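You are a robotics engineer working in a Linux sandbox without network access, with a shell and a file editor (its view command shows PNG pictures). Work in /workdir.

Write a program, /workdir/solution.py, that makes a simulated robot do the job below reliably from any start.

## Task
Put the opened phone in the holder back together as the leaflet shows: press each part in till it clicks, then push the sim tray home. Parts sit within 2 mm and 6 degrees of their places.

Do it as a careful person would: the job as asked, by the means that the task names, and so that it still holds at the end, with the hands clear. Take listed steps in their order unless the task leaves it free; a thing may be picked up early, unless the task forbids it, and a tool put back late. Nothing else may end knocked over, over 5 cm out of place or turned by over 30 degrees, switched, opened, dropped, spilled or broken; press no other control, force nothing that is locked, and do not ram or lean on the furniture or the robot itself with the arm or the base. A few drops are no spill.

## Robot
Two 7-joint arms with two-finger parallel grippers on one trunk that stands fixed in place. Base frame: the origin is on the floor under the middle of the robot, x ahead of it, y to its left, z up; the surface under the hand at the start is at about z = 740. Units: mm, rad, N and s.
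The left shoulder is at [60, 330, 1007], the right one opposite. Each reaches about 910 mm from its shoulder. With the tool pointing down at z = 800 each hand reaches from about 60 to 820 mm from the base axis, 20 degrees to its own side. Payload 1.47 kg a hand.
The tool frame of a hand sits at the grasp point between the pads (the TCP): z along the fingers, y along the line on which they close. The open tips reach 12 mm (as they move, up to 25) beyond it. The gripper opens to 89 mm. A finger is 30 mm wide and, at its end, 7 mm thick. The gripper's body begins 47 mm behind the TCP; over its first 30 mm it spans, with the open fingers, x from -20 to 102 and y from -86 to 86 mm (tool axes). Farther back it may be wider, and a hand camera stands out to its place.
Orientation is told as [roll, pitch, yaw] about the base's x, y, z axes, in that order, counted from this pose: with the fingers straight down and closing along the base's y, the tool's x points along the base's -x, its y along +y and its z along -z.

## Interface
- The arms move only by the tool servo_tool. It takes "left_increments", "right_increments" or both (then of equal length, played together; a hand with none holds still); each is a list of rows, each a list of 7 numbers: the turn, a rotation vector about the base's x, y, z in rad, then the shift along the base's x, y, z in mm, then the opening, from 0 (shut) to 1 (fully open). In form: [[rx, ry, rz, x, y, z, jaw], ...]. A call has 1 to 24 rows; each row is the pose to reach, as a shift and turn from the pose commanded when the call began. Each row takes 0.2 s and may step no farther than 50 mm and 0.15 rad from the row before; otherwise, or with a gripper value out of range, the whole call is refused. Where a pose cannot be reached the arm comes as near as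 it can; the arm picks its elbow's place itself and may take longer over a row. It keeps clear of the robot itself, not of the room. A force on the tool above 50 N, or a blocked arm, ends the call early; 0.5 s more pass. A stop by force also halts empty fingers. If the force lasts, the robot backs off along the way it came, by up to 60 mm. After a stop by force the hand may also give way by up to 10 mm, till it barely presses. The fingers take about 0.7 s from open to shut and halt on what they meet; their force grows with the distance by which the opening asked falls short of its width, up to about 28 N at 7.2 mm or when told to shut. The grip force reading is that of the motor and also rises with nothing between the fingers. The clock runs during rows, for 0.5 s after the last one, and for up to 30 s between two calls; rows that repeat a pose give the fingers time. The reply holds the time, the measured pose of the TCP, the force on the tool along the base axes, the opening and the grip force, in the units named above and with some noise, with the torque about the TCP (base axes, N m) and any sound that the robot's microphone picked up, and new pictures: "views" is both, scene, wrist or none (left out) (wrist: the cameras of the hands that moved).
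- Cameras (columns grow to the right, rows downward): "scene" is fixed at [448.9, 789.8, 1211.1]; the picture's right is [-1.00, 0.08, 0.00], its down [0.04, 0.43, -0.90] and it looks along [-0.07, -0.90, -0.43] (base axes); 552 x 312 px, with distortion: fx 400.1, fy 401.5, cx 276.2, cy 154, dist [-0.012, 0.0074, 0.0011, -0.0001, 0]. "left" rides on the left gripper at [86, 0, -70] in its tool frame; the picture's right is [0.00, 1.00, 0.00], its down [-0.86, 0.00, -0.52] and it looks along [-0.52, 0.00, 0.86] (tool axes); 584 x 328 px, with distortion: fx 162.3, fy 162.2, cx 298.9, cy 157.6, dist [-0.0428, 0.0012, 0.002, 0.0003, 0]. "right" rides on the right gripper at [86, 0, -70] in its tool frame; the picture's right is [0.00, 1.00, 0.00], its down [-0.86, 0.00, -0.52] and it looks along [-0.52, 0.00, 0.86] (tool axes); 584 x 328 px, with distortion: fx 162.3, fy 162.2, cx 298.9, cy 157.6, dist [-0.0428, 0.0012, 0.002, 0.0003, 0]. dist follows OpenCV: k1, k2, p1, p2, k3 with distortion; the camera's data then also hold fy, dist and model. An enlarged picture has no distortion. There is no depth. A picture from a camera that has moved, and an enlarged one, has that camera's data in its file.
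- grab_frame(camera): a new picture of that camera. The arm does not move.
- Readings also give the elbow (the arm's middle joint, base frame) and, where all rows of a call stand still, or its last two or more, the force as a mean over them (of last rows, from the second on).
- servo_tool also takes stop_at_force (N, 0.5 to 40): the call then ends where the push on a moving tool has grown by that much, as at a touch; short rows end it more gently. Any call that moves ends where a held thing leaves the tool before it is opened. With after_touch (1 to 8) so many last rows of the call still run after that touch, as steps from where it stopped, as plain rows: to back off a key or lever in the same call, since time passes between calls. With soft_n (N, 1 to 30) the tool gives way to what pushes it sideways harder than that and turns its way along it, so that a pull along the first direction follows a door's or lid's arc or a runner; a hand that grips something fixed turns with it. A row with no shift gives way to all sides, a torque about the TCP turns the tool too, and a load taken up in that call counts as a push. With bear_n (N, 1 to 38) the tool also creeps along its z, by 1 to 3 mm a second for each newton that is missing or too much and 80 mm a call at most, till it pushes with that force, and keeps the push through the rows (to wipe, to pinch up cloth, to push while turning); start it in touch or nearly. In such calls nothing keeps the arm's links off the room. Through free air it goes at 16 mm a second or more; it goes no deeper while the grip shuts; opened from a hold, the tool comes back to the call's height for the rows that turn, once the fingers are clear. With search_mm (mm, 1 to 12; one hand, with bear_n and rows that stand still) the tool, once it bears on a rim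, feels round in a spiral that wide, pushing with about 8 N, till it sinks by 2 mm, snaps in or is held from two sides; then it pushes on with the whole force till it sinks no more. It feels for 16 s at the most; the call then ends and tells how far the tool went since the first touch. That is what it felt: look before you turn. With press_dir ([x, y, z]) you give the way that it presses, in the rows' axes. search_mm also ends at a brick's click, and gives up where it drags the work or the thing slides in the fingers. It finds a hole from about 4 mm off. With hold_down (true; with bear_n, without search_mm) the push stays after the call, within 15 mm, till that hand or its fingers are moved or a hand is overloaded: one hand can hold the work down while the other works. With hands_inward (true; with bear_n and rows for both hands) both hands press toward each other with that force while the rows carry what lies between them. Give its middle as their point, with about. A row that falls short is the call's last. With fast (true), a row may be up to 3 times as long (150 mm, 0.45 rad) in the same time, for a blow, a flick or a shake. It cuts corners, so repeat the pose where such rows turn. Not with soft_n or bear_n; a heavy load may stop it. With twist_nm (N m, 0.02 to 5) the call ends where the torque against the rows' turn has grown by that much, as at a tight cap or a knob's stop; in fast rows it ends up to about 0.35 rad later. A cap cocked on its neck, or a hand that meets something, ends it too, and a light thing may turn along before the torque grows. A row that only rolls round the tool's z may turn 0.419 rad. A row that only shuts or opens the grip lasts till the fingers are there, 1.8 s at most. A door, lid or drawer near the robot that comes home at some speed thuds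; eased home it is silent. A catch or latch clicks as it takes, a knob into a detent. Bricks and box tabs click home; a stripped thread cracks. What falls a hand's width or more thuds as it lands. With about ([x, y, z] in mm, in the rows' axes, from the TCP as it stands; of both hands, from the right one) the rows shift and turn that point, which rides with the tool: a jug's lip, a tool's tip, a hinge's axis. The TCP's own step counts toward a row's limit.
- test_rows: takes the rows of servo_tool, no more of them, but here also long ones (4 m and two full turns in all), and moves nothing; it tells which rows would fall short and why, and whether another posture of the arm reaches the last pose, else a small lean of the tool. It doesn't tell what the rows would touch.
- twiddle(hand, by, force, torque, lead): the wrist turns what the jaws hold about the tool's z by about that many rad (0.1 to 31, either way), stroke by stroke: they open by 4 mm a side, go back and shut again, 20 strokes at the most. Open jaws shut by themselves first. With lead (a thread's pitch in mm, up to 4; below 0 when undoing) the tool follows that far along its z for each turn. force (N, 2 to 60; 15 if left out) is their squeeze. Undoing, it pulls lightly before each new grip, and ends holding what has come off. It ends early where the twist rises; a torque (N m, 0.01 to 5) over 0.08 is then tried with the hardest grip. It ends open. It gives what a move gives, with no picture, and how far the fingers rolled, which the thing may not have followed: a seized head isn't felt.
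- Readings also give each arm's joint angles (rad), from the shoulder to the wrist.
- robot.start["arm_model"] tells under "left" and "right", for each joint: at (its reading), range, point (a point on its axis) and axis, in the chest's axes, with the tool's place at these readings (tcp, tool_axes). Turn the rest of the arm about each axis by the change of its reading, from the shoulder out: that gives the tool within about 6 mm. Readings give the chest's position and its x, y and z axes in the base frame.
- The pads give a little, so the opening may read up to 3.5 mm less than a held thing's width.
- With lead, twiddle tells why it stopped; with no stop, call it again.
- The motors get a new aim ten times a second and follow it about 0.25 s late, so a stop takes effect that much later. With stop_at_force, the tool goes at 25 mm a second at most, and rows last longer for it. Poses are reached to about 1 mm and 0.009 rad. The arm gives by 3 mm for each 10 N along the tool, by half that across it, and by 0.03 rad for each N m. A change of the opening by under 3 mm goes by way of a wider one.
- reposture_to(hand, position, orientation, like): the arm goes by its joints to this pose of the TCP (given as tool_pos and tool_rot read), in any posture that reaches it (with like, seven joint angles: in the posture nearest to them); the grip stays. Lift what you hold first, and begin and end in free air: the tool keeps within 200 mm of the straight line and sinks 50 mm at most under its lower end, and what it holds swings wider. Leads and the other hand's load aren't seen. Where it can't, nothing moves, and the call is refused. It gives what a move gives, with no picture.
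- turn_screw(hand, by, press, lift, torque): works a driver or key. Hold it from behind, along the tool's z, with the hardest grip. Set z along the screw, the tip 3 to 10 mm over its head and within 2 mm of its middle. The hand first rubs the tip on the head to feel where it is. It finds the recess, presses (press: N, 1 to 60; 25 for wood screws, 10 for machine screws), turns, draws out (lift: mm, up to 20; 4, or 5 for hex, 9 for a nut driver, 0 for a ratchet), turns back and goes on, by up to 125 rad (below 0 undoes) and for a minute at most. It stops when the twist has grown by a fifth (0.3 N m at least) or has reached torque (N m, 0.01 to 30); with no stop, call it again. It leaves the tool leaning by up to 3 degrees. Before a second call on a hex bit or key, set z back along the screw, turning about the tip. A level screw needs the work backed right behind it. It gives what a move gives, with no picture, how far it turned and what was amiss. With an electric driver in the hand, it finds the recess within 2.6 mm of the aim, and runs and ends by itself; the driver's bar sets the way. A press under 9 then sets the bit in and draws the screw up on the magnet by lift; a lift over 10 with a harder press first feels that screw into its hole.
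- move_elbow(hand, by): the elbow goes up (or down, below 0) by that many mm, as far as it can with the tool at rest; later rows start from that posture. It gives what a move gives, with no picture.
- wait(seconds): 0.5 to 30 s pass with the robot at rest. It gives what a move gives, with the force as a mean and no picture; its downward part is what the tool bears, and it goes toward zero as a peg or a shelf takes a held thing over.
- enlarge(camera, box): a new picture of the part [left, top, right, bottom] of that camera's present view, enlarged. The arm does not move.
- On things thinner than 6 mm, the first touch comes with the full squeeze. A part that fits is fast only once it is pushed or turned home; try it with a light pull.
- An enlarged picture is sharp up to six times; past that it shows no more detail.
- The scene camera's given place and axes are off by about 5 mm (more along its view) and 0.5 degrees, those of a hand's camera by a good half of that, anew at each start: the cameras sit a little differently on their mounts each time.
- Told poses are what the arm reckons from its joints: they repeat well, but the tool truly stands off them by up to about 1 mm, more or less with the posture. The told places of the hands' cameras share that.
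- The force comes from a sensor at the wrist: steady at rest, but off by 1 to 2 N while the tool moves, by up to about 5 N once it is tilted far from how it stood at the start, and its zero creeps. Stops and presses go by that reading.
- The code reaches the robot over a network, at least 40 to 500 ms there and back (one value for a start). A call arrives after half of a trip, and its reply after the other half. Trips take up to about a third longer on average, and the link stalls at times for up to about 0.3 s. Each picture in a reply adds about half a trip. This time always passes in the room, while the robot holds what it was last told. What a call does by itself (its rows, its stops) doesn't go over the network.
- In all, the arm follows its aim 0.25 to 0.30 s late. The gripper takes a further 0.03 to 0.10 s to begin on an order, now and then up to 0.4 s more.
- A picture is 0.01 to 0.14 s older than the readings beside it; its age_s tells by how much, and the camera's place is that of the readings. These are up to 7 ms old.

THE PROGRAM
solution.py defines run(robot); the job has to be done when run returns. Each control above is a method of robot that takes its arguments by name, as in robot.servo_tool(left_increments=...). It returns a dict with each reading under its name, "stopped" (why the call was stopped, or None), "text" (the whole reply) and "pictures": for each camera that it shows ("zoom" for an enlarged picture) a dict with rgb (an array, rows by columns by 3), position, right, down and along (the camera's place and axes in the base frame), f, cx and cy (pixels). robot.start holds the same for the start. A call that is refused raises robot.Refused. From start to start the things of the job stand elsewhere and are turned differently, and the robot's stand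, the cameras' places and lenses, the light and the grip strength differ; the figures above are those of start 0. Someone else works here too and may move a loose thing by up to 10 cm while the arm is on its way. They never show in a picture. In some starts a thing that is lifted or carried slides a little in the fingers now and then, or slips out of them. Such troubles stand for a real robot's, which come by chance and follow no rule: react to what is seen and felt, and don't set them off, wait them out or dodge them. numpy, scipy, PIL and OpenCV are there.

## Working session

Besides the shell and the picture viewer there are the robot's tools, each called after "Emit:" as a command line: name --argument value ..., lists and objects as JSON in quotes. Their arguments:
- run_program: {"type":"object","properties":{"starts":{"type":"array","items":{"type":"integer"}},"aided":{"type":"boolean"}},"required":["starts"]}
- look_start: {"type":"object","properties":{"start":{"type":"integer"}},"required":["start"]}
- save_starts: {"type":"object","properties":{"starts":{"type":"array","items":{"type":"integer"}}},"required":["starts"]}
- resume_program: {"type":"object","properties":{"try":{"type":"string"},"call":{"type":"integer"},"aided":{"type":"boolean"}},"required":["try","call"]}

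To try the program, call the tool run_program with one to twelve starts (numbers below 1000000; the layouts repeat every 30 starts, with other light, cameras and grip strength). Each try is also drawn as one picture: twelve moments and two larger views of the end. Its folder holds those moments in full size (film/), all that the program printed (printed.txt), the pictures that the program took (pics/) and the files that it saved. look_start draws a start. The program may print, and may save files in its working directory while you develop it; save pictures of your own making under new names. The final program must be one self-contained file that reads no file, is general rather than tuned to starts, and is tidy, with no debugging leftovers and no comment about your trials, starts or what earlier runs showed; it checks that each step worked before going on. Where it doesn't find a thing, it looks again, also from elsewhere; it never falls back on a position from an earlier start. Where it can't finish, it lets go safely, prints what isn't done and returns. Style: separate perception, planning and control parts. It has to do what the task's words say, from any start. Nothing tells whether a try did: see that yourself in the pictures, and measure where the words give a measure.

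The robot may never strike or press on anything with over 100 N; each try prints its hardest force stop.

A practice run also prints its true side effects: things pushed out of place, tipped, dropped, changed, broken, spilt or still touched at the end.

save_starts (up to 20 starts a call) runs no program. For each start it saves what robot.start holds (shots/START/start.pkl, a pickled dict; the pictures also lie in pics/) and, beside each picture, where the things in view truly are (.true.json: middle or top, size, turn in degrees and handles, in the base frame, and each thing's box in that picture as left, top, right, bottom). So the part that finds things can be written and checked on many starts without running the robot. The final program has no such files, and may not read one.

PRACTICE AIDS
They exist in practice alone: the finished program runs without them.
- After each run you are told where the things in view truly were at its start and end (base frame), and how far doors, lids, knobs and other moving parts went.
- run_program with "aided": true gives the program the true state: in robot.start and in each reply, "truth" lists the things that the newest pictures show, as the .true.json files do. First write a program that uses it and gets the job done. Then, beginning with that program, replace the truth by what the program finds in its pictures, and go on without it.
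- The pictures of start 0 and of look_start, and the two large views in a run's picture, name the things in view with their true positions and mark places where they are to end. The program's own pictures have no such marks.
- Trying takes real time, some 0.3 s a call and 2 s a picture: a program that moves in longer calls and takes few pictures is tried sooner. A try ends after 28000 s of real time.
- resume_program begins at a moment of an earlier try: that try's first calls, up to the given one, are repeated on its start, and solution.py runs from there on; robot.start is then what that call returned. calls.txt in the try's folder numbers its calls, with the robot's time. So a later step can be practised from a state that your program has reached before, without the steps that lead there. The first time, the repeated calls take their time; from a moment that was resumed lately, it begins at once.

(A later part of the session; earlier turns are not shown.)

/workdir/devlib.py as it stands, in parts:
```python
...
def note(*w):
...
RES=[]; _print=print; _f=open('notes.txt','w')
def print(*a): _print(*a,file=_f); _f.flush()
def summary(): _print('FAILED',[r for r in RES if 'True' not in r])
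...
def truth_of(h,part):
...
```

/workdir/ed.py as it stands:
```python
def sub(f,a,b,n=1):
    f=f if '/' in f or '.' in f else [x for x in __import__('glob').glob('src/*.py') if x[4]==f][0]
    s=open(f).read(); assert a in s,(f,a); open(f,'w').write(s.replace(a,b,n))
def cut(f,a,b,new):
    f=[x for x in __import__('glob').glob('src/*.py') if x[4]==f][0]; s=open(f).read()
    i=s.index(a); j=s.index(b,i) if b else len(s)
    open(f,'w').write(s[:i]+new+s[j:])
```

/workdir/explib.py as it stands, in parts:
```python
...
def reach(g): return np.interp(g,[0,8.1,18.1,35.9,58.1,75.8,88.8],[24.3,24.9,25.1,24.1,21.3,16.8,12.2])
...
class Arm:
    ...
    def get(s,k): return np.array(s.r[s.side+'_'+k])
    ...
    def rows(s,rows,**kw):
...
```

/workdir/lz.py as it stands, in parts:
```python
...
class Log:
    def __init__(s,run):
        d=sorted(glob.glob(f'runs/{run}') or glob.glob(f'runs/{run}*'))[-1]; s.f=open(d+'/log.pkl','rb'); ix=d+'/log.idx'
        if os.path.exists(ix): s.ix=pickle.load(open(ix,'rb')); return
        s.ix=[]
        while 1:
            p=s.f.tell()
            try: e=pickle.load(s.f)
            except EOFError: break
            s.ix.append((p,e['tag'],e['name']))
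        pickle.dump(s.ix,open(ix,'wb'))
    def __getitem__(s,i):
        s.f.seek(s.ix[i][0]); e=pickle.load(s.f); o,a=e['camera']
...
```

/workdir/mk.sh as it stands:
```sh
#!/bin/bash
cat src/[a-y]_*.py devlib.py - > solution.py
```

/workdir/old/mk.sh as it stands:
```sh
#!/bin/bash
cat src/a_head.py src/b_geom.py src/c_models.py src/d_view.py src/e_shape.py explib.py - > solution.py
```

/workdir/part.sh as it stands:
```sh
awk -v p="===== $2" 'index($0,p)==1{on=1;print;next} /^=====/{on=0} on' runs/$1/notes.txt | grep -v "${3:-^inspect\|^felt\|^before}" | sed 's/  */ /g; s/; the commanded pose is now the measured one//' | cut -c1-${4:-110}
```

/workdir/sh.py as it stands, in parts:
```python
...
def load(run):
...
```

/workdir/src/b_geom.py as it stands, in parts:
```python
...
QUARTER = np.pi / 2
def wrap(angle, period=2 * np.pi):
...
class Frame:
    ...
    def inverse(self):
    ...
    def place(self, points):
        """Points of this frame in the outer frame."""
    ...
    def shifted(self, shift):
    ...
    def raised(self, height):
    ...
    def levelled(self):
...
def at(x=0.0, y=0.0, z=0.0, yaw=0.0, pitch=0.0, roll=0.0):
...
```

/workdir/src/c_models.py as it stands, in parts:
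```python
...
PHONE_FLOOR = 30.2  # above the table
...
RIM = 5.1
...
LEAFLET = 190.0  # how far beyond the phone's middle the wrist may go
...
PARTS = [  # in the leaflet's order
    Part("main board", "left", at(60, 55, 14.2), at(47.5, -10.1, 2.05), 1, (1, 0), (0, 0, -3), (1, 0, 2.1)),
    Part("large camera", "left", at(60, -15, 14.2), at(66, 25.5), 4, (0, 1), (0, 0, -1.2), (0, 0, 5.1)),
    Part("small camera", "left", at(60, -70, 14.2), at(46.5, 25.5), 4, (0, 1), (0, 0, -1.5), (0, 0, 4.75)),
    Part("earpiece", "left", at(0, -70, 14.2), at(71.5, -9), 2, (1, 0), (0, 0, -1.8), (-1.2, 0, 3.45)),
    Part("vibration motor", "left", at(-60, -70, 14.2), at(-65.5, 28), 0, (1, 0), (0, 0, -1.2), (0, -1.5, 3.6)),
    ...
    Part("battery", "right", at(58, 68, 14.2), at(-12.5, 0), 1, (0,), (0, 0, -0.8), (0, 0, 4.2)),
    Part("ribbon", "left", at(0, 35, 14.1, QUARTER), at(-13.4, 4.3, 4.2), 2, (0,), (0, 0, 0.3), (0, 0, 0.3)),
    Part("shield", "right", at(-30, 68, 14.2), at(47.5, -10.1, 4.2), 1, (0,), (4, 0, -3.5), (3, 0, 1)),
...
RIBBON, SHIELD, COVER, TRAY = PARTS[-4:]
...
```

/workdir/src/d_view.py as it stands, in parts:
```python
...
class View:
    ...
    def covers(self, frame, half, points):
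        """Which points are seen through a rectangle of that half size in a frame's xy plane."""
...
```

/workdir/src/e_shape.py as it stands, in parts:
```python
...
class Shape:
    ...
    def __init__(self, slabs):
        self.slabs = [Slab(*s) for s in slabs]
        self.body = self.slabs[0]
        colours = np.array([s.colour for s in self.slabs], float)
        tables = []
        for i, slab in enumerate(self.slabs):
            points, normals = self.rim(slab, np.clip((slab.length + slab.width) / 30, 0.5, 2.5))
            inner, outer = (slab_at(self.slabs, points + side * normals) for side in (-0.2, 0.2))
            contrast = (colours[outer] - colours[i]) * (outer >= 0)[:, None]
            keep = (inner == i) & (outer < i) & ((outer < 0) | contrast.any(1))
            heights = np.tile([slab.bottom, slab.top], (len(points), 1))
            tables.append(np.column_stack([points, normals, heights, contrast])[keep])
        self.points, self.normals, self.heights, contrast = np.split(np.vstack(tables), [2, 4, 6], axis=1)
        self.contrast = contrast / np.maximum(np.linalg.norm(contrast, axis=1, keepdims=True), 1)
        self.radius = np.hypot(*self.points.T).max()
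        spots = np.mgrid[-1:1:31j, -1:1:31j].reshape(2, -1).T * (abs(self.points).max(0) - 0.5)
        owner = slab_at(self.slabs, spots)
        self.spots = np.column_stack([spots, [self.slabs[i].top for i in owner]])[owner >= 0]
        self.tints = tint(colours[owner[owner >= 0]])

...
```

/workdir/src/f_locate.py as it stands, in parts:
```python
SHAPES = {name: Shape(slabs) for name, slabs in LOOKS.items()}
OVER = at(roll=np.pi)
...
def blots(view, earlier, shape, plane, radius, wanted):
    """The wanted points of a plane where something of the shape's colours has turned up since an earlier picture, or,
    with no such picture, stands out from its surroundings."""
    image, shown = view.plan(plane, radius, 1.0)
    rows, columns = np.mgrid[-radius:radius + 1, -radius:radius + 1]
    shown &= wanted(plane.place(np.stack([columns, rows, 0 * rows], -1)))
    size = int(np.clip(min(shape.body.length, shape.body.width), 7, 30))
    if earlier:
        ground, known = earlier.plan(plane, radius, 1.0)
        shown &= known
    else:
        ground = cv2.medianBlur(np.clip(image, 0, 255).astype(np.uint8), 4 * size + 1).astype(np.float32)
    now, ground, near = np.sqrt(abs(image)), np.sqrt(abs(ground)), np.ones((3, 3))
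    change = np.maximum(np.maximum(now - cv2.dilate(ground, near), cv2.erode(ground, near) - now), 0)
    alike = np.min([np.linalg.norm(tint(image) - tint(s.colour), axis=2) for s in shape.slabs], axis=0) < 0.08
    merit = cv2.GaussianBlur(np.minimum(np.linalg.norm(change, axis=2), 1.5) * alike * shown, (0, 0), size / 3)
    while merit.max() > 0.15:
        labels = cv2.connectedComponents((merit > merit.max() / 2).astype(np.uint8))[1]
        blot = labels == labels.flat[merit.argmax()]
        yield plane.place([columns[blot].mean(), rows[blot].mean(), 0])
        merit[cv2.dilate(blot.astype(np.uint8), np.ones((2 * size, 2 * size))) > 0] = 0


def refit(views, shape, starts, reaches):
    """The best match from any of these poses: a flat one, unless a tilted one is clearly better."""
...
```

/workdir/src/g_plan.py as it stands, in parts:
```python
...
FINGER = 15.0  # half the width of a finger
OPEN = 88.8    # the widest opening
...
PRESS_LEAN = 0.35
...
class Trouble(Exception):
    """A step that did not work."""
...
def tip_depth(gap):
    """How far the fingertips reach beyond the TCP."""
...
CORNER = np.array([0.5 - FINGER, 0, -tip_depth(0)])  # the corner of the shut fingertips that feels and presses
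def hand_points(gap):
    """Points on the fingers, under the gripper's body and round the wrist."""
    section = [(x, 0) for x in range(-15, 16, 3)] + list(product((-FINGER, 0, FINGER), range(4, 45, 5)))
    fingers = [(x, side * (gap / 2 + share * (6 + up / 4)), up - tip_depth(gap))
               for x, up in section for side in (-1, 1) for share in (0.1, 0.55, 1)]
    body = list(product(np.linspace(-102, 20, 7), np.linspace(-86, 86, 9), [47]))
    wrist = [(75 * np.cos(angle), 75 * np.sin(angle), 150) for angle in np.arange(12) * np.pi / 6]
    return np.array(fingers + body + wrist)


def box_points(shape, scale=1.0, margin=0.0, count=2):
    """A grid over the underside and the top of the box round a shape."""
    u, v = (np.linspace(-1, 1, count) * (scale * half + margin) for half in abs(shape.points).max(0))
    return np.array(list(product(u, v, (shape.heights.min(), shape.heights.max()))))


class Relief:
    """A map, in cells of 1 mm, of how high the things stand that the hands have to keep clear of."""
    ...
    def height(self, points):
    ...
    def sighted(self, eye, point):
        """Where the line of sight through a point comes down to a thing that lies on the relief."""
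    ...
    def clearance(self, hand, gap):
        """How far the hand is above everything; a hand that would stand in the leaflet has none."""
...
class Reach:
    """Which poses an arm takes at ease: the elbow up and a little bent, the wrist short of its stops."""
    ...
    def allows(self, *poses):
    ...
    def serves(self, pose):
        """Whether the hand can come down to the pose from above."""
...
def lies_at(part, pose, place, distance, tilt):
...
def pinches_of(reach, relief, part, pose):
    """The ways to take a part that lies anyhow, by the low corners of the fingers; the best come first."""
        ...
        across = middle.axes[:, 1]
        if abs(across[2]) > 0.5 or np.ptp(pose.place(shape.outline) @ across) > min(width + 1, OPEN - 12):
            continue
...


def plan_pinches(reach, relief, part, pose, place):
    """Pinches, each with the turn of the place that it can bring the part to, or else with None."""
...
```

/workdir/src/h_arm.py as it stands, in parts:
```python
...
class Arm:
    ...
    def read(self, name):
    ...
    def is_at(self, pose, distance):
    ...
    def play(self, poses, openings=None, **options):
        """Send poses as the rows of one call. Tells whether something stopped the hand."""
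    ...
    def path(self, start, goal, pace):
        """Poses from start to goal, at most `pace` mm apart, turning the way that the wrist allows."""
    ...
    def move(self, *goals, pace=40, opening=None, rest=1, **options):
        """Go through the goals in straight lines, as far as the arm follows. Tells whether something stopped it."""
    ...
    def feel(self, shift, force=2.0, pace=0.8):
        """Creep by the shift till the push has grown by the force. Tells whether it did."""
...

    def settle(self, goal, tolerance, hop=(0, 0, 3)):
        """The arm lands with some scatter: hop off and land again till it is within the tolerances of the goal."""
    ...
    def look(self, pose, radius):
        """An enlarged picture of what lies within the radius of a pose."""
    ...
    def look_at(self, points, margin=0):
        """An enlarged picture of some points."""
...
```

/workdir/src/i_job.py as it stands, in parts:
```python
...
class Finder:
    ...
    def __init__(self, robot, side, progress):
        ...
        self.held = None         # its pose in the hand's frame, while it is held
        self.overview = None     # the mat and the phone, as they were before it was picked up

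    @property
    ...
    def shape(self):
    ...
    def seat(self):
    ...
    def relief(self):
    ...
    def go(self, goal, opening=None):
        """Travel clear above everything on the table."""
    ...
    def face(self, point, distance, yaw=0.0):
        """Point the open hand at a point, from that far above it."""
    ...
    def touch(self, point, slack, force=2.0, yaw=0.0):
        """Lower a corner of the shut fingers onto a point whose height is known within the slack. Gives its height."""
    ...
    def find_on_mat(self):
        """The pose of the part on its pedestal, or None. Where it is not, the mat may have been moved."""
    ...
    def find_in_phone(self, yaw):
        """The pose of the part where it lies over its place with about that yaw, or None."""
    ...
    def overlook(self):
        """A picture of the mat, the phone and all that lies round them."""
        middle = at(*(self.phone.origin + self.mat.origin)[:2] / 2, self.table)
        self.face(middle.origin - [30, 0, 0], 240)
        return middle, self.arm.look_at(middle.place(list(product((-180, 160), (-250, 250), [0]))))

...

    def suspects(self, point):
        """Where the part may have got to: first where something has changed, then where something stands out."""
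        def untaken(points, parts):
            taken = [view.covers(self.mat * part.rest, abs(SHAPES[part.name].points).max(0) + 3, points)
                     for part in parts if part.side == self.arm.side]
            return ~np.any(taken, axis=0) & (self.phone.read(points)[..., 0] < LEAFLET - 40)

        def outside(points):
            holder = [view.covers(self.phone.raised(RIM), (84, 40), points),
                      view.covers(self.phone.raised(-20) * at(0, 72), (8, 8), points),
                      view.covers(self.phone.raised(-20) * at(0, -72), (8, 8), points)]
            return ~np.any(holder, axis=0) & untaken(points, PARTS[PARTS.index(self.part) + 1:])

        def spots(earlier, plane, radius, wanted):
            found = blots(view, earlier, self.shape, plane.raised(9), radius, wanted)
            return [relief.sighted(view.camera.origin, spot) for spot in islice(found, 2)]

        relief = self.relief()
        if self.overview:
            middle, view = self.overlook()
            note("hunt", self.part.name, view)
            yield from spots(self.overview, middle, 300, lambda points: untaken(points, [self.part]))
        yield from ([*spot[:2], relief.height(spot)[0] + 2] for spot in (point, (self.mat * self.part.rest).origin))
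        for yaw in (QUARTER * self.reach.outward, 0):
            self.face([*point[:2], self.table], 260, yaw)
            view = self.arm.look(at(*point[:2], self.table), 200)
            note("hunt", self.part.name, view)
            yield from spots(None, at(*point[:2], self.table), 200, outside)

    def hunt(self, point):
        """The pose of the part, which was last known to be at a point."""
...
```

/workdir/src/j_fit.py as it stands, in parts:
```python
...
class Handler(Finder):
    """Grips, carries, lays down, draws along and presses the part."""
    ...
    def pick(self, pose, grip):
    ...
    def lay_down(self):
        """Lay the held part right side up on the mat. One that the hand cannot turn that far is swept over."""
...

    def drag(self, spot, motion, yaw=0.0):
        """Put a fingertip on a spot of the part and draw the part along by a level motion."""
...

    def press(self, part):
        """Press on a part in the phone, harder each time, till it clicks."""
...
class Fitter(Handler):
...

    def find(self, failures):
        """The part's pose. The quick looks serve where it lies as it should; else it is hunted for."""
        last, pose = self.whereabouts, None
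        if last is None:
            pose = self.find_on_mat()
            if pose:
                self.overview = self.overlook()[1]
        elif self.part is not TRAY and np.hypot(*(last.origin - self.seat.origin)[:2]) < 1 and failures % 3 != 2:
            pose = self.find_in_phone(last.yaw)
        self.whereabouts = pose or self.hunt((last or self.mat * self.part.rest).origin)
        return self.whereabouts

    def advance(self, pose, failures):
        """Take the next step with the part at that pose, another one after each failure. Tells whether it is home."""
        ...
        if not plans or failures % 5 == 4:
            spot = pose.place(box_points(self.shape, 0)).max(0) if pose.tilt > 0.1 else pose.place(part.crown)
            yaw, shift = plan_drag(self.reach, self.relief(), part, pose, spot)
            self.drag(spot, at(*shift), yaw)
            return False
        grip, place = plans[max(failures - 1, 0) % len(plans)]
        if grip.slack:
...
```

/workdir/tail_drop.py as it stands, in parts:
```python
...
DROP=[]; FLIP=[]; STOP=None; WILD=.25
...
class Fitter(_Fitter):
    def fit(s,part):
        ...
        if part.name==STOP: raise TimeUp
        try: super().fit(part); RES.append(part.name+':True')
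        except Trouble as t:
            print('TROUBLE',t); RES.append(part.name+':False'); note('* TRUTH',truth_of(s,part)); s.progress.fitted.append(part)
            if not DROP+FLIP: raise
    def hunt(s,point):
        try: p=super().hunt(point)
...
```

View /workdir/runs/033_start12/film.png

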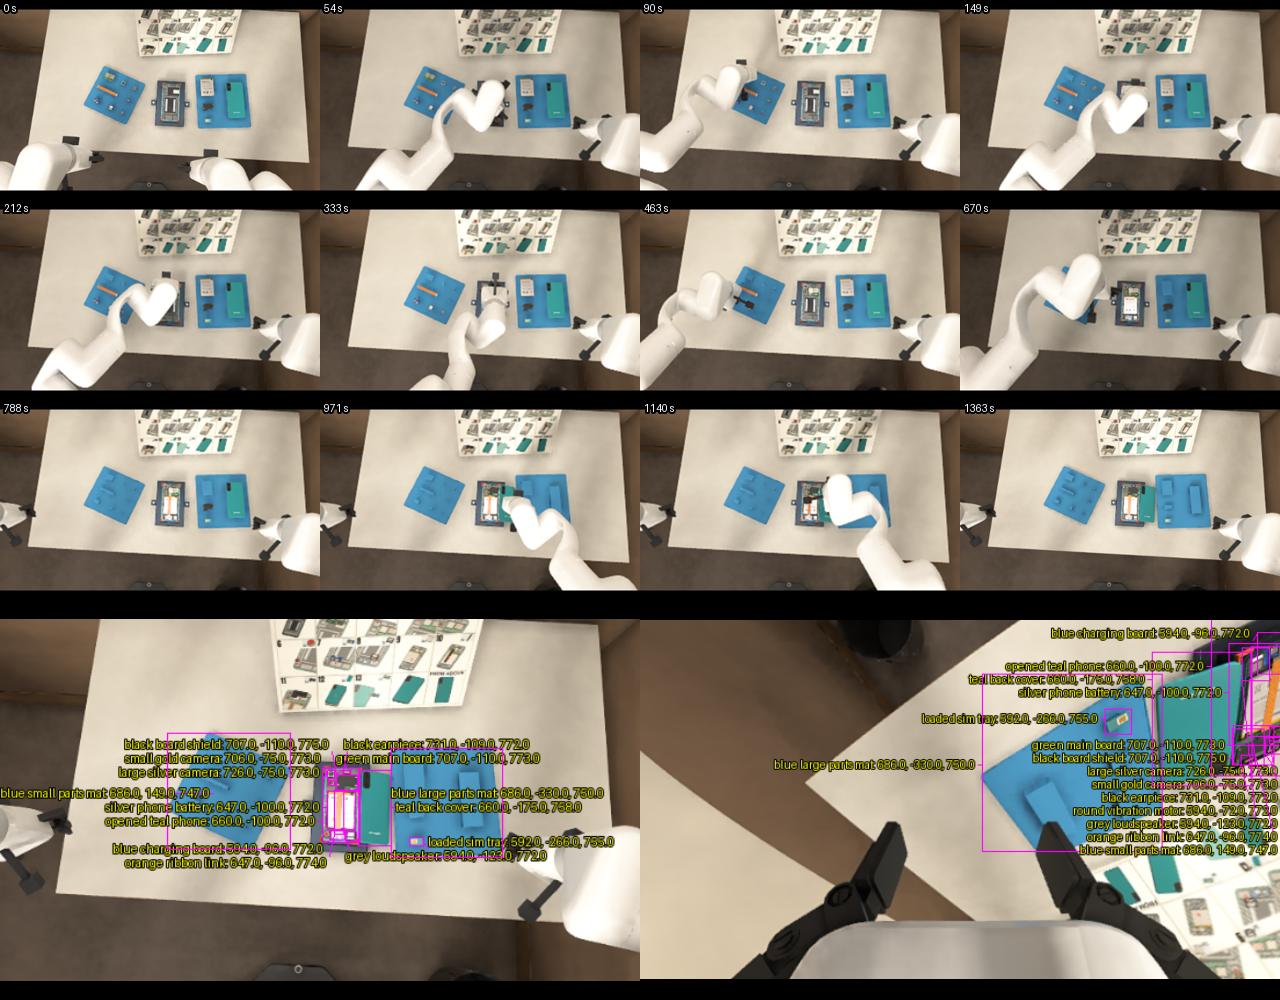

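```bash
cd /workdir; ./part.sh 033_start12 ribbon '^felt' 170 | head -32; grep -a "^grip" runs/033_start12/notes.txt | tr '\n' ';'; echo; grep -a "left the tool" runs/0[12]*/notes.txt runs/030*/notes.txt runs/031*/notes.txt | cut -c1-140; python lz.py 033_start12 2 .85 62 63 43 44
```

```text
===== ribbon 560/388s
inspect ribbon [ 0.1 0.2 -0.6 -0. 0. 0.1] s0.90 c0.99 #41
before grip ribbon [-0.1 -0.2 -0. 0. 0. -0.1] s0.63 c0.99 #42
 ! stopped in row 14 (left hand): the held thing left the tool [ 0.46 0.05 0.08 0. -0. -0. ] 9.60 [ 0.38 0.87 0.01 1.34 -0.63 1.03 -1.2 ]
RETRY it left the fingers
hunt ribbon #43
suspect ribbon [ 617. 65.3 728.6 -175.4] s0.71 c0.11 76.02 #44
suspect ribbon [607.6 67.5 735.7 -8.8] s1.00 c0.00 75.82 #45
suspect ribbon [646.5 -72.3 779.3 179.9] s0.60 c0.10 0.00 #46
suspect ribbon [ 660.3 -136.9 757.9 4.9] s0.90 c0.02 38.88 #47
suspect ribbon [ 696.6 181.7 753.7 -112.4] s0.82 c0.99 0.01 #48
confirm ribbon [ 0. -0.2 -0.1 0. -0. 0. ] s0.83 c0.99 #49
confirm ribbon [-0.1 -0.2 -0.1 -0. -0. -0. ] s0.70 c0.97 #50
* both ribbon [ 696.2 181.8 753.7 -112.4] s0.71 c0.97 14.31 0.03
* found [696.23 181.83 14.53] tilt 0 err [ 0.23 -0.17 -0.04] true tilt 0
before grip ribbon [ 1. -0.2 0. 0. 0. -0.1] s0.66 c0.97 #51
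grip 12.00 4.1 30
approach ribbon [-0. -0.1 0.4 -0.1 0.2 0. ] s0.68 c0.88 [0.55 0.82 0.19] #52
in hand ribbon [-0.8 0.1 0.4 1.1 -0.1 0.4] s0.64 c0.92 #53
down True [-0.17 0.37 -0. ] 1.32
down True [ 0.43 -0.33 -0. ] 1.42
down True [-0.47 -0.03 -0. ] 1.42
down True [ 0.53 -0.03 -0. ] 1.62
in phone ribbon [-0. 0.1 0.1 -0.3 -0.5 -0.2] s0.88 c0.97 #54
 ! heard: snap
press 3 0.35 0
grip 46.00 4.3 24;grip 15.20 6.8 22;grip 12.00 6.2 16;grip 16.00 4.3 28;grip 10.00 3.3 0;grip 18.00 3.7 0;grip 18.00 4.6 0;grip 58.00 9.4 0;grip 12.00 4.1 30;grip 44.00 4.6 0;grip 74.80 9.1 0;
runs/028_start12/notes.txt:   !  stopped in row 10 (left hand): the held thing left the tool; the commanded pose is now the measured one
runs/028_start12/notes.txt:TROUBLE stopped in row 10 (left hand): the held thing left the tool; the commanded pose is now the measured one
runs/028_start8/notes.txt:   !  stopped in row 11 (right hand): the held thing left the tool; the commanded pose is now the measured one
runs/028_start8/notes.txt:TROUBLE stopped in row 11 (right hand): the held thing left the tool; the commanded pose is now the measured one
runs/029_start0/notes.txt:   ! stopped in row 10 (left hand): the held thing left the tool; the commanded pose is now the measured one [ 652
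runs/029_start0/notes.txt:   ! stopped in row 3 (left hand): the held thing left the tool; the commanded pose is now the measured one [636.9
runs/029_start0/notes.txt:   ! stopped in row 3 (left hand): the held thing left the tool; the commanded pose is now the measured one [637.4
runs/029_start0/notes.txt:   ! stopped in row 8 (left hand): the held thing left the tool; the commanded pose is now the measured one [ 650.
runs/029_start0/notes.txt:   ! stopped in row 6 (right hand): the held thing left the tool; the commanded pose is now the measured one [ 654
runs/029_start0/notes.txt:   ! stopped in row 4 (right hand): the held thing left the tool; the commanded pose is now the measured one [ 640
runs/029_start0/notes.txt:   ! stopped in row 9 (right hand): the held thing left the tool; the commanded pose is now the measured one [ 669
runs/029_start0/notes.txt:   ! stopped in row 3 (right hand): the held thing left the tool; the commanded pose is now the measured one [ 669
runs/030_start2/notes.txt:   ! stopped in row 10 (left hand): the held thing left the tool; the commanded pose is now the measured one [520.
runs/030_start2/notes.txt:TROUBLE stopped in row 10 (left hand): the held thing left the tool; the commanded pose is now the measured one
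runs/030_start20/notes.txt:   ! stopped in row 10 (left hand): the held thing left the tool; the commanded pose is now the measured one [465
runs/030_start20/notes.txt:TROUBLE stopped in row 10 (left hand): the held thing left the tool; the commanded pose is now the measured one
```

View /workdir/pics/a.png

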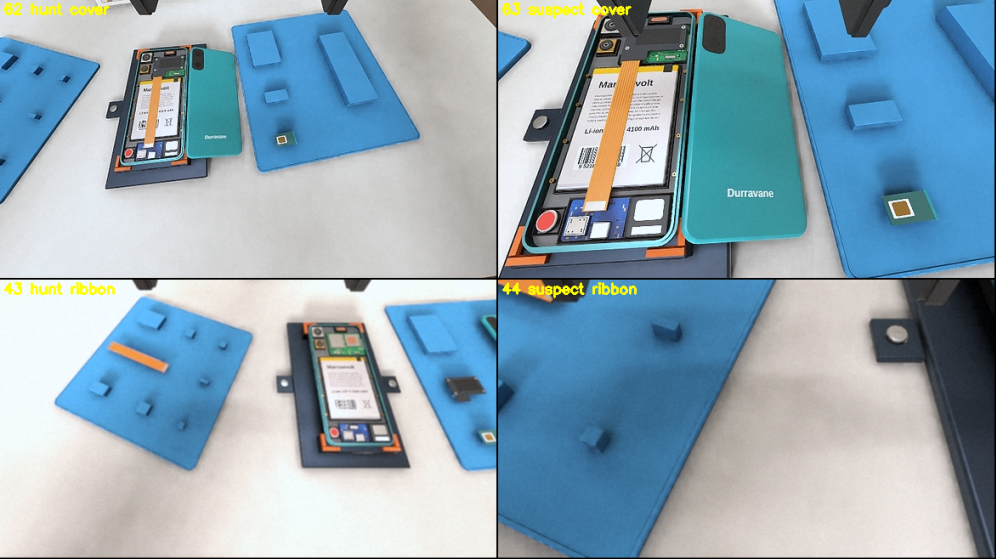

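```bash
cd /workdir
python - <<'E'
from ed import *
sub('i','''        self.face(middle.origin - [30, 0, 0], 240)
        return middle, self.arm.look_at(middle.place(list(product((-180, 160), (-250, 250), [0]))))''','''        self.face(middle.origin + [25, 0, 0], 240)
        return middle, self.arm.look_at(middle.place(list(product((-150, 170), (-230, 230), [0]))))''')
sub('h','''    def settle(self''','''    def rub(self, goal, force):
        """Move to the goal, bearing down all the way on whatever the hand touches, and lift off."""
        self.move(goal, pace=2.5 if self.is_at(goal, 50) else 8, bear_n=force, press_dir=[0, 0, -1])
        note("* rubbed", goal.origin - self.pose.origin, self.read("wrist_force"))
        self.move(self.aim.raised(6), self.aim.raised(20), pace=14)
        self.aim = self.pose

    def settle(self''')
cut('j','    def drag','    def press','''    def drag(self, spot, motion, yaw=0.0, force=3.5):
        """Put a fingertip on a spot of the part and draw the part along by a level motion."""
        self.touch(spot, 4.5, 2, yaw)
        self.arm.rub(motion * self.arm.aim, force)

''')
E
cat > tail_t.py <<'E'
ONLY=None; DROPS={}; FLIP=[]; STOP=None
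_Fitter=Fitter
class Fitter(_Fitter):
    def fit(s,part):
        if ONLY and part.name not in ONLY: return
        print('=====',part.name,'%.0f/%.0fs'%(s.arm.reply['clock'],_time.time()-_T0)); s.flip=part.name in FLIP
        while 1:
            try: super().fit(part) if not hasattr(s,'again') else s.refit(part); RES.append(part.name+':True')
            except Trouble as t:
                print('TROUBLE',t); RES.append(part.name+':False'); note('* TRUTH',truth_of(s,part))
                if not ONLY: raise
            return
    def hunt(s,point):
        try: p=super().hunt(point)
        except Trouble:
            s.overlook(); note('* TRUTH',truth_of(s,s.part),point); raise
        t=truth_of(s,s.part); c=p.place(box_points(s.shape).mean(0))
        note('* found',s.phone.read(c)+[0,0,PHONE_FLOOR],'tilt %.0f'%np.degrees(p.tilt),*(('err',np.round(c-t[0]['centre']),'true tilt',t[0]['tilt']) if t else ()),'%.0fs'%(_time.time()-_T0))
        return p
    def drop(s,f):
        a=s.arm; f,side=f if isinstance(f,tuple) else (f,0); r=s.mat*s.part.rest; e=s.seat
        now=a.aim*s.held; d=e.origin-r.origin; d[2]=0; d/=np.linalg.norm(d)
        P=at(*(r.origin+f*(e.origin-r.origin)+[side,0,0]),now.yaw+min(f,1)*wrap(e.yaw-now.yaw)*s.first)*now.levelled().inverse()*now
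        s.first=0
        g=P*s.held.inverse()
        if not s.reach.allows(g): g=a.aim.shifted(P.origin-now.origin)
        g=g.raised(s.table+43-min(g.place(hand_points(0))[:,2].min(),(g*s.held).place(box_points(s.shape))[:,2].min()))
        s.go(g.shifted(-25*d)); w=a.gap+5; note('* DROP',f,side)
        try: a.play([g.shifted(k*d) for k in (-20,0,20,30,30)],[a.opening,w,w,w,w])
        except Trouble: pass
        a.opening=w
        raise Trouble('dropped on purpose')
    def lift(s,grip,held):
        super().lift(grip,held); s.first=not grip.slack
        if DROPS.get(s.part.name): s.drop(DROPS[s.part.name].pop(0))
    def advance(s,pose,failures):
        if s.flip:
            s.flip=False; s.arm.move(s.arm.aim)
            fake=pose*at(z=s.shape.body.top)*OVER
            grip,_=plan_pinches(s.reach,s.relief(),s.part,fake,s.seat)[0]
            s.pick(fake,grip); s.lay_down(); note('* FLIPPED'); return False
        return super().advance(pose,failures)
    def measure_phone(s):
        if not ONLY or any(p.side==s.arm.side and p.name in ONLY for p in PARTS): super().measure_phone()
_run=run
def run(robot):
    try: _run(robot)
    except TimeUp: RES.append('TIME UP')
    summary(); _print('real %.0f s'%(_time.time()-_T0))
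E
python - <<'E'
s=open('/workdir/tail_t.py').read()
s=s.replace('''        while 1:
            try: super().fit(part) if not hasattr(s,'again') else s.refit(part); RES.append(part.name+':True')
            except Trouble as t:
                print('TROUBLE',t); RES.append(part.name+':False'); note('* TRUTH',truth_of(s,part))
                if not ONLY: raise
            return
''','''        try: super().fit(part); RES.append(part.name+':True')
        except Trouble as t:
            print('TROUBLE',t); RES.append(part.name+':False'); note('* TRUTH',truth_of(s,part))
            if not ONLY: raise
''')
open('/workdir/tail_t.py','w').write(s)
E
(cat tail_t.py; cat <<'E'
ONLY=['cover']; DROPS={'cover':[0.73]}; LIMIT=330
_k=[0]
def plan_drag(reach,relief,part,pose,spot,_p=plan_drag):
    yaw,shift=_p(reach,relief,part,pose,spot); _k[0]+=1
    return yaw,[shift,shift,np.array([-40,0,0.]),np.array([-130,0,0.]),shift][min(_k[0]-1,4)]
Handler.drag.__defaults__=(0.,8)
E
) | ./mk.sh
```

```text
(no output)
```

Emit:
run_program --starts '[12]' --aided true

```text
start 12: the program ran to its end; ended at 182 s after 94 calls; force stops 0; side effects: none; picture: runs/034_start12/film.png
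truly, at the start (base frame, mm): loaded sim tray middle [592.0, -266.0, 755.0], turned -85.0 degrees; green main board middle [762.0, 177.0, 755.0], turned -112.0 degrees; large silver camera middle [737.0, 112.0, 757.0], turned -112.0 degrees; small gold camera middle [716.0, 61.0, 756.0], turned -112.0 degrees; blue charging board middle [651.0, 222.0, 756.0], turned -112.0 degrees; grey loudspeaker middle [625.0, 156.0, 756.0], turned -112.0 degrees; silver phone battery middle [738.0, -258.0, 756.0], turned -85.0 degrees; orange ribbon link middle [699.0, 181.0, 754.0], turned -22.0 degrees; black board shield middle [651.0, -265.0, 755.0], turned -85.0 degrees; teal back cover middle [690.0, -382.0, 759.0], turned -85.0 degrees; opened teal phone middle [660.0, -100.0, 772.0], turned -90.0 degrees; blue small parts mat middle [686.0, 148.0, 747.0], turned -112.0 degrees; blue large parts mat middle [686.0, -330.0, 750.0], turned -85.0 degrees
truly, at the end (base frame, mm): loaded sim tray middle [569.0, -250.0, 745.0], turned -93.0 degrees; green main board middle [762.0, 177.0, 755.0], turned -112.0 degrees; large silver camera middle [737.0, 112.0, 757.0], turned -112.0 degrees; small gold camera middle [716.0, 61.0, 756.0], turned -112.0 degrees; black earpiece middle [661.0, 83.0, 756.0], turned -112.0 degrees; blue charging board middle [651.0, 222.0, 756.0], turned -112.0 degrees; grey loudspeaker middle [625.0, 156.0, 756.0], turned -112.0 degrees; silver phone battery middle [738.0, -258.0, 756.0], turned -85.0 degrees; orange ribbon link middle [699.0, 181.0, 754.0], turned -22.0 degrees; black board shield middle [650.0, -265.0, 754.0], turned -85.0 degrees; teal back cover middle [660.0, -100.0, 775.0], turned -90.0 degrees; blue large parts mat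 middle [686.0, -330.0, 750.0], turned -85.0 degrees; blue small parts mat middle [686.0, 148.0, 747.0], turned -112.0 degrees; opened teal phone middle [660.0, -100.0, 772.0], turned -90.0 degrees
FAILED []
real 90 s
```

```bash
cd /workdir; cat > dg.sh <<'E'
# digest: dg.sh RUNPREFIX [maxlines] [extra exclude]
for d in runs/$1*; do echo "## $d"; grep -av "^inspect\|^felt\|^before\|^suspect\|^hunt\|^confirm\|^approach\|^\* both\|^grip\|pinch short\|^down\|^in hand\|^survey\|^phone\|on purpose\|^press\|^tray\|^slot\|^floor${3:+\\|$3}" $d/notes.txt | sed 's/  */ /g; s/\[ /[/g; s/; the commanded pose is now the measured one//; s/.foot_top.*//; s/\(\.[0-9]\)[0-9]/\1/g' | uniq -c | sed 's/^ *1 //' | cut -c1-125 | head -${2:-40}; done
E
./dg.sh 034
```

```text
## runs/034_start12
===== cover 46/23s
 ! stopped in row 10 (right hand): the held thing left the tool [-4.6 53.8 0.0 0. -0. 0.0] 70.8 [0.0 0.6 0.0 1.5 -0.0 0.9 0.1
RETRY it left the fingers
* found [17.6 -162.6 16.1 ] tilt 3 err [-1. 0. -1.] true tilt 3 52s
* pinch 20 48.0 [673.9 -261.6 774.4 -178.5] to [658.7 -98.9 772.5 0.0]
in phone cover [-0.9 -0.8 -0.8 -0.1 0.2 0.2] s0.9 c0.9 #9
 ! heard: snap
The phone is back together.
```

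Emit:
run_program --starts '[42]' --aided true

```text
start 42: the program ran to its end; ended at 536 s after 308 calls; force stops 0; side effects: none; picture: runs/035_start42/film.png
truly, at the start (base frame, mm): loaded sim tray middle [592.0, -266.0, 755.0], turned -85.0 degrees; green main board middle [762.0, 177.0, 755.0], turned -112.0 degrees; large silver camera middle [737.0, 112.0, 757.0], turned -112.0 degrees; small gold camera middle [716.0, 61.0, 756.0], turned -112.0 degrees; black earpiece middle [661.0, 83.0, 756.0], turned -112.0 degrees; round vibration motor middle [605.0, 105.0, 756.0], turned -112.0 degrees; blue charging board middle [651.0, 222.0, 756.0], turned -112.0 degrees; grey loudspeaker middle [625.0, 156.0, 756.0], turned -112.0 degrees; silver phone battery middle [738.0, -258.0, 756.0], turned -85.0 degrees; orange ribbon link middle [699.0, 181.0, 754.0], turned -22.0 degrees; black board shield middle [651.0, -265.0, 755.0], turned -85.0 degrees; teal back cover middle [690.0, -382.0, 759.0], turned -85.0 degrees; blue small parts mat middle [686.0, 148.0, 747.0], turned -112.0 degrees; opened teal phone middle [660.0, -100.0, 772.0], turned -90.0 degrees
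truly, at the end (base frame, mm): loaded sim tray middle [592.0, -266.0, 755.0], turned -85.0 degrees; green main board middle [762.0, 177.0, 755.0], turned -112.0 degrees; large silver camera middle [737.0, 112.0, 757.0], turned -112.0 degrees; small gold camera middle [716.0, 61.0, 756.0], turned -112.0 degrees; black earpiece middle [661.0, 83.0, 756.0], turned -112.0 degrees; round vibration motor middle [605.0, 105.0, 756.0], turned -112.0 degrees; blue charging board middle [651.0, 222.0, 756.0], turned -112.0 degrees; grey loudspeaker middle [625.0, 156.0, 756.0], turned -112.0 degrees; silver phone battery middle [738.0, -258.0, 756.0], turned -85.0 degrees; orange ribbon link middle [699.0, 181.0, 754.0], turned -22.0 degrees; black board shield middle [650.0, -266.0, 755.0], turned -85.0 degrees; teal back cover middle [668.0, -193.0, 749.0], turned -88.0 degrees; blue large parts mat middle [686.0, -331.0, 750.0], turned -85.0 degrees; blue small parts mat middle [686.0, 148.0, 747.0], turned -112.0 degrees; opened teal phone middle [660.0, -100.0, 772.0], turned -90.0 degrees
FAILED ['cover:False']
real 264 s
```

```bash
cd /workdir; ./dg.sh 035
```

```text
## runs/035_start42
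===== cover 43/20s
* DROP 0.7 0
* found [9.0 -87.1 9.1] tilt 4 err [0. -0. 0.] true tilt 4 52s
* rubbed [-1.4 -4.7 1.6] [0.3 3.1 6.5]
 ! None [-3.2 -0.1 -7.4 -0. -0. -0. ] 0.0 [-0.1 0.6 0.3 1.8 -0.7 0.4 -2.3 ]
* found [9.0 -87.5 8.9] tilt 4 err [0. 0. -0.] true tilt 4 69s
* rubbed [-2. -3.8 1.9] [0.8 3.3 6.4]
* found [9.3 -88.5 9.2] tilt 4 err [1. -1. 0.] true tilt 4 89s
* rubbed [-4.5 0.3 0.4] [4.5 -1.2 7.7]
 ! None [-3.2 -0.5 -7.8 0. 0. 0. ] 0.0 [-0.1 0.5 0.3 2. -0.7 0.3 -2.2 ]
* found [8.3 -88.5 8.7] tilt 4 err [1. -1. -0.] true tilt 4 107s
 ! None [0.7 0.2 -12.2 0. -0.0 -0. ] 0.0 [-0.0 0.3 0.2 2.3 -1.0 0.2 -1.9]
* rubbed [-4.9 0.1 11.3] [4.6 -1. 7.9]
 ! None [-7.7 -0.8 -4.9 -0. 0.0 0. ] 0.0 [-0.0 0.3 0.3 2.3 -0.9 0.2 -2. ]
* found [7.4 -88.2 9.1 ] tilt 4 err [1. -0. 0.] true tilt 4 124s
* rubbed [-1.4 -4.6 1.7] [0.2 2.6 7. ]
 ! None [-3.5 0.1 -8.3 0. -0. 0. ] 0.0 [-0.1 0.6 0.3 1.8 -0.7 0.4 -2.3]
* found [7.6 -88.9 9.1] tilt 4 err [0. -0. 0.] true tilt 4 138s
* pinch 1 48.1 [637.9 -191.9 768.1 -179.2] to [660.4 -100.2 773.3 0.0]
RETRY the fingers met something on their way down
* found [7.5 -88.9 8.7] tilt 4 err [0. -0. -0.] true tilt 4 159s
* rubbed [-1.4 -4.1 1.7] [0.3 2.8 7. ]
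 ! None [-2.6 -0.1 -7.5 -0. -0. 0. ] 0.0 [-0.0 0.6 0.2 1.8 -0.6 0.3 -2.4 ]
* found [7.8 -89.6 9.1] tilt 4 err [0. -1. 0.] true tilt 4 175s
* rubbed [-1.3 -4.1 1.6] [0.4 3.3 7.1]
 ! None [-3.5 -0.0 -7.2 0. -0. -0. ] 0.0 [-0.0 0.6 0.2 1.8 -0.6 0.3 -2.3]
* found [7.8 -90.2 8.9] tilt 4 err [0. -0. -0.] true tilt 4 191s
* rubbed [-1.3 -4.7 1.6] [-0.3 3.4 7.5]
 ! None [-3.0 -0.4 -7.4 0. 0. 0. ] 0.0 [-0.0 0.6 0.2 1.8 -0.6 0.3 -2.3]
* found [7.8 -90.8 8.8] tilt 4 err [0. -1. -0.] true tilt 4 207s
* rubbed [-1.5 -5.1 1.6] [-0.3 3.4 7.4]
 ! None [-3.2 0.3 -7.4 0. -0. 0. ] 0.0 [-0.0 0.6 0.2 1.8 -0.6 0.4 -2.3]
* found [8.0 -91.3 8.8] tilt 4 err [1. -1. -0.] true tilt 4 223s
* rubbed [-1.7 -5. 1.5] [-0.1 2.7 7.6]
 ! None [-3.4 0.0 -8.1 -0. -0. -0. ] 0.0 [-0.1 0.6 0.3 1.8 -0.6 0.4 -2.3]
* found [8.0 -92.1 9. ] tilt 4 err [1. -0. 0.] true tilt 4 238s
* rubbed [-1.8 -5.2 1.5] [0.1 2.7 7.1]
* found [8.2 -92.6 8.9] tilt 4 err [1. -1. -0.] true tilt 4 254s
* rubbed [-1.8 -3.8 1.4] [0.1 2.9 7.5]
 ! None [-2.6 -0.1 -7.6 -0. -0. -0. ] 0.0 [-0.1 0.6 0.3 1.8 -0.7 0.4 -2.3]
```

```bash
cd /workdir
python - <<'E'
from ed import *
cut('h','    def rub','    def settle','')
cut('j','    def drag','    def press','''    def drag(self, spot, motion):
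        """Put a fingertip on a spot of a part that lies in the phone, and draw the part along by a level motion."""
        arm = self.arm
        self.touch(spot, 4.5)
        pressed = arm.aim.raised(-1.4)
        arm.move(pressed, motion * pressed, pace=1.5, stop_at_force=15)
        note("* dragged", (motion * pressed).origin - pressed.origin, arm.read("wrist_force"))
        arm.move(arm.aim.raised(3), arm.aim.raised(14), pace=11, rest=0)

    def shove(self, hand, shift):
        """Lower the shut fingers to just above the ground at that pose, and push what lies before them by the shift."""
        arm = self.arm
        self.go(hand.raised(20), 0)
        if arm.move(hand.raised(3), pace=4, stop_at_force=4):
            raise Trouble("the fingers met something on their way down")
        start = arm.aim.raised(0.5) if arm.feel([0, 0, -4]) else hand.raised(0.7)
        arm.move(start, start.shifted(shift), pace=4, stop_at_force=8)
        note("* shoved", shift, arm.pose.origin - start.origin, arm.read("wrist_force"))
        back = arm.aim.shifted(-5 * shift / np.linalg.norm(shift))
        arm.move(back, back.raised(12), pace=8, rest=0)

''')
cut('g','def plan_drag',None,'''def plan_shoves(reach, relief, part, pose):
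    """The ways to push a part out into the open, the best first: the hand's pose behind it and the shift."""
    def free_run(way):
        run = 0
        while run < 100:
            ahead = inner + (run + 5) * way.axes[:, 0]
            if np.any(relief.height(ahead) > floor) or relief.phone.read(ahead)[:, 0].max() > LEAFLET - 50:
                break
            run += 5
        return run

    shape, options = SHAPES[part.name], []
    points, inner = (pose.place(box_points(shape, 1, margin, 15)) for margin in (0, -2))
    floor = np.maximum(inner[:, 2] + 1.5, relief.height(inner))
    level = pose.axes[:, np.argmin(abs(pose.axes[2, :2]))]
    for eighth, pitch in product(range(8), (PRESS_LEAN, -PRESS_LEAN, 0.6, -0.6)):
        way = at(*points.mean(0), np.arctan2(level[1], level[0]) + eighth * QUARTER / 2)
        behind = way.read(points)[abs(way.read(points)[:, 1]) < 7]
        rear, top = behind[behind[:, 0] < behind[:, 0].min() + 2].max(0)[::2]
        start = way * at(behind[:, 0].min() - 5, 0, top, np.pi * (pitch < 0)) * at(pitch=pitch) * at(*-CORNER * [-np.sign(pitch), 1, 1])
        for run in range(15, free_run(way) + 1, 15):
            shift = (run + 5) * way.axes[:, 0]
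            overlap = min(relief.clearance(start.shifted(share * shift), 0) for share in np.linspace(0, 1, run // 5 + 2))
            hand = start.raised(-min(overlap, 6))
            if overlap < 0.8 or not reach.serves(hand) or not reach.serves(hand.shifted(shift)):
                break
            freed = min(len(list(islice(pinches_of(reach, relief, part, pose.shifted(shift)), 6))), 6)
            options.append((20 * freed - run / 5 - 10 * (eighth % 2) if freed else -shift[0] / 10, hand, shift))
            if freed == 6:
                break
    return [option[1:] for option in sorted(options, key=lambda option: -option[0])]
''')
sub('g','''        rear, top = behind[behind[:, 0] < behind[:, 0].min() + 2].max(0)[::2]
        start = way * at(behind[:, 0].min() - 5, 0, top, np.pi * (pitch < 0)) * at(pitch=pitch) * at(*-CORNER * [-np.sign(pitch), 1, 1])
''','''        rear = behind[:, 0].min()
        corner = way * at(rear - 5, 0, behind[behind[:, 0] < rear + 2, 2].max(), np.pi * (pitch < 0))
        start = corner * at(pitch=pitch) * at(-np.sign(pitch) * FINGER, 0, tip_depth(0))
''')
sub('g','freed = min(len(list(islice(pinches_of(reach, relief, part, pose.shifted(shift)), 6))), 6)','freed = len(list(islice(pinches_of(reach, relief, part, pose.shifted(shift)), 6)))')
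sub('g','share * (6 + up / 4)','share * (6.5 + up / 3.5)')
sub('g','min(width + 1, OPEN - 12)','min(width + 1, OPEN - 9)')
sub('j','''            spot = pose.place(box_points(self.shape, 0)).max(0) if pose.tilt > 0.1 else pose.place(part.crown)
            yaw, shift = plan_drag(self.reach, self.relief(), part, pose, spot)
            self.drag(spot, at(*shift), yaw)
            return False
''','''            shoves = plan_shoves(self.reach, self.relief(), part, pose)
            if shoves:
                self.shove(*shoves[failures * 3 % len(shoves)])
            else:
                self.drag(pose.place(box_points(self.shape, 0)).max(0), at(*(self.phone.origin - pose.origin)[:2] / 4))
            return False
''')
sub('c','(0,), (0, 0, 0.3), (0, 0, 0.3))','(0,), (0, 0, -0.6), (0, 0, 0.3))')
# overviews
sub('i','''        self.overview = None     # the mat and the phone, as they were before it was picked up
''','''        self.overviews = {}      # the mat and the phone, as they were before each part was picked up
''')
cut('i','    def suspects','    def hunt','''    def suspects(self, point):
        """Where the part may have got to: first where something has changed, then where something stands out."""
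        def spots(earlier, plane, radius, covered):
            def wanted(points):
                hidden = np.any([view.covers(frame, half, points) for frame, half in covered], axis=0)
                return ~hidden & (self.phone.read(points)[..., 0] < LEAFLET - 40)

            found = blots(view, earlier, self.shape, plane.raised(9), radius, wanted)
            return [relief.sighted(view.camera.origin, spot) for spot in islice(found, 2)]

        def pedestals(parts):
            return [(self.mat * part.rest, SHAPES[part.name].half + 3) for part in parts if part.side == self.arm.side]

        relief, index, phone = self.relief(), PARTS.index(self.part), (self.phone.raised(RIM), (84, 40))
        if self.overviews:
            middle, view = self.overlook()
            note("hunt", self.part.name, view)
            if index in self.overviews:
                yield from spots(self.overviews[index], middle, 300, pedestals([self.part]))
            else:
                yield from spots(self.overviews[min(self.overviews)], middle, 300, [phone, *pedestals(PARTS[:index + 1])])
        yield from ([*spot[:2], relief.height(spot)[0] + 2] for spot in (point, (self.mat * self.part.rest).origin))
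        bolts = [(self.phone * at(0, v, -20), (8, 8)) for v in (-72, 72)]
        for yaw in (QUARTER * self.reach.outward, 0):
            self.face([*point[:2], self.table], 260, yaw)
            view = self.arm.look(at(*point[:2], self.table), 200)
            note("hunt", self.part.name, view)
            yield from spots(None, at(*point[:2], self.table), 200, [phone, *bolts, *pedestals(PARTS[index + 1:])])

''')
sub('e','''        self.radius = np.hypot(*self.points.T).max()
''','''        self.radius, self.half = np.hypot(*self.points.T).max(), abs(self.points).max(0)
''')
sub('e','(abs(self.points).max(0) - 0.5)','(self.half - 0.5)')
sub('g','for half in abs(shape.points).max(0))','for half in shape.half)')
cut('j','    def find(self','    def advance','''    def find(self, failures):
        """The part's pose. A quick look serves where it lies on its pedestal or in its place; else it is hunted for."""
        part, last, pose = self.part, self.whereabouts, None
        if last is None or failures % 3 != 2 and lies_at(part, last, self.mat * part.rest, 3, 0.08):
            pose = self.find_on_mat()
            if pose:
                self.overviews[PARTS.index(part)] = self.overlook()[1]
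        elif failures % 3 != 2 and part is not TRAY and np.hypot(*(last.origin - self.seat.origin)[:2]) < 1:
            pose = self.find_in_phone(last.yaw)
        self.whereabouts = pose or self.hunt((last or self.mat * part.rest).origin)
        return self.whereabouts

''')
sub('f','''        yield plane.place([columns[blot].mean(), rows[blot].mean(), 0])
''','''        note("blot", merit.max(), plane.place([columns[blot].mean(), rows[blot].mean(), 0]))
        yield plane.place([columns[blot].mean(), rows[blot].mean(), 0])
''')
E
cat > /tmp/t.py <<'E'
import sys,time; sys.path.insert(0,'/workdir')
from core_dev import *
start=pickle.load(open('shots/12/start.pkl','rb')); reach=Reach(start,'right')
phone=at(660,-100,770.2); mat=at(686,-330,740,np.radians(5)); rel=Relief(phone,mat,'right',PARTS[:10],PARTS[11:])
for nm,part,pose in (('lean',COVER,at(658.9,-172.8,755.3,0,0,np.radians(25.4))),('base',COVER,at(669,-187,747,0.03,0,np.radians(4))),('batt',PARTS[7],at(640,-166,757,0.1,0,np.radians(35)))):
    t=time.time(); n=len(list(pinches_of(reach,rel,part,pose))); s=plan_shoves(reach,rel,part,pose)
    print(nm,n,len(s),'%.1fs'%(time.time()-t))
    for h,d in s[:3]: print('   ',h.origin,'yaw %.0f tilt %.0f'%(np.degrees(h.yaw),np.degrees(h.tilt)),d,len(list(pinches_of(reach,rel,part,pose.shifted(d)))))
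E
python /tmp/t.py
```

```text
lean 0 0 0.1s
base 0 16 1.5s
    [ 758.72 -184.47  776.17] yaw -178 tilt 20 [-79.96  -2.4    0.  ] 8
    [ 751.63 -184.69  776.73] yaw -178 tilt 34 [-79.96  -2.4    0.  ] 8
    [ 758.72 -184.47  774.13] yaw -178 tilt 20 [-64.97  -1.95   0.  ] 4
batt 33 0 0.1s
```

```bash
cd /workdir; python - <<'E'
from ed import *
sub('g','for margin in (0, -2))','for margin in (0, -1.5 - shape.half.min() / 10))')
sub('g','(PRESS_LEAN, -PRESS_LEAN, 0.6, -0.6)','(-PRESS_LEAN, PRESS_LEAN, -0.55, 0.6)')
E
python /tmp/t.py; (cat tail_t.py; echo "ONLY=['cover']; DROPS={'cover':[0.73,0.77,.83]}; LIMIT=500; ATTEMPTS=20") | ./mk.sh
```

```text
lean 0 0 0.1s
base 0 10 1.0s
    [ 758.72 -184.47  776.17] yaw -178 tilt 20 [-79.96  -2.4    0.  ] 8
    [ 751.63 -184.69  776.73] yaw -178 tilt 34 [-79.96  -2.4    0.  ] 8
    [ 758.72 -184.47  774.13] yaw -178 tilt 20 [-64.97  -1.95   0.  ] 4
batt 33 0 0.1s
```

```bash
cd /workdir; cat >> /tmp/t.py <<'E'
pose=at(658.9,-172.8,755.3,0,0,np.radians(25.4)); sh=SHAPES['cover']
inner=pose.place(box_points(sh,1,-5.25,15)); fl=np.maximum(inner[:,2]+1.5,rel.height(inner))
for r in (5,10,20,40):
    a=inner+[-r,0,0]; b=rel.height(a)>fl; print(r,a[b][:3],rel.height(a)[b][:3])
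pts=pose.place(box_points(sh,1,0,15)); way=at(*pts.mean(0),np.pi); be=way.read(pts)[abs(way.read(pts)[:,1])<7]; rear=be[:,0].min()
for pitch in (.35,.6):
  c=way*at(rear-5,0,be[be[:,0]<rear+2,2].max()); st=c*at(pitch=pitch)*at(-FINGER,0,tip_depth(0)); print(c.origin,[rel.clearance(st.shifted([-k,0,0]),0) for k in (0,10,20,50,80)],reach.serves(st))
E
python /tmp/t.py | tail -6
```

```text
20 [[ 575.69 -143.67  769.13]
 [ 586.22 -143.67  769.13]] [774.2 774.2]
40 [[ 576.76 -143.67  769.13]
 [ 587.29 -143.67  769.13]] [774.2 774.2]
[ 742.9  -173.83  761.93] [np.float64(21.93387619183204), np.float64(21.93387619183204), np.float64(21.93387619183204), np.float64(21.93387619183204), np.float64(13.733876191831996)] True
[ 742.9  -173.83  761.93] [np.float64(21.93387619183204), np.float64(21.93387619183204), np.float64(21.93387619183204), np.float64(21.93387619183204), np.float64(13.733876191831996)] True
```

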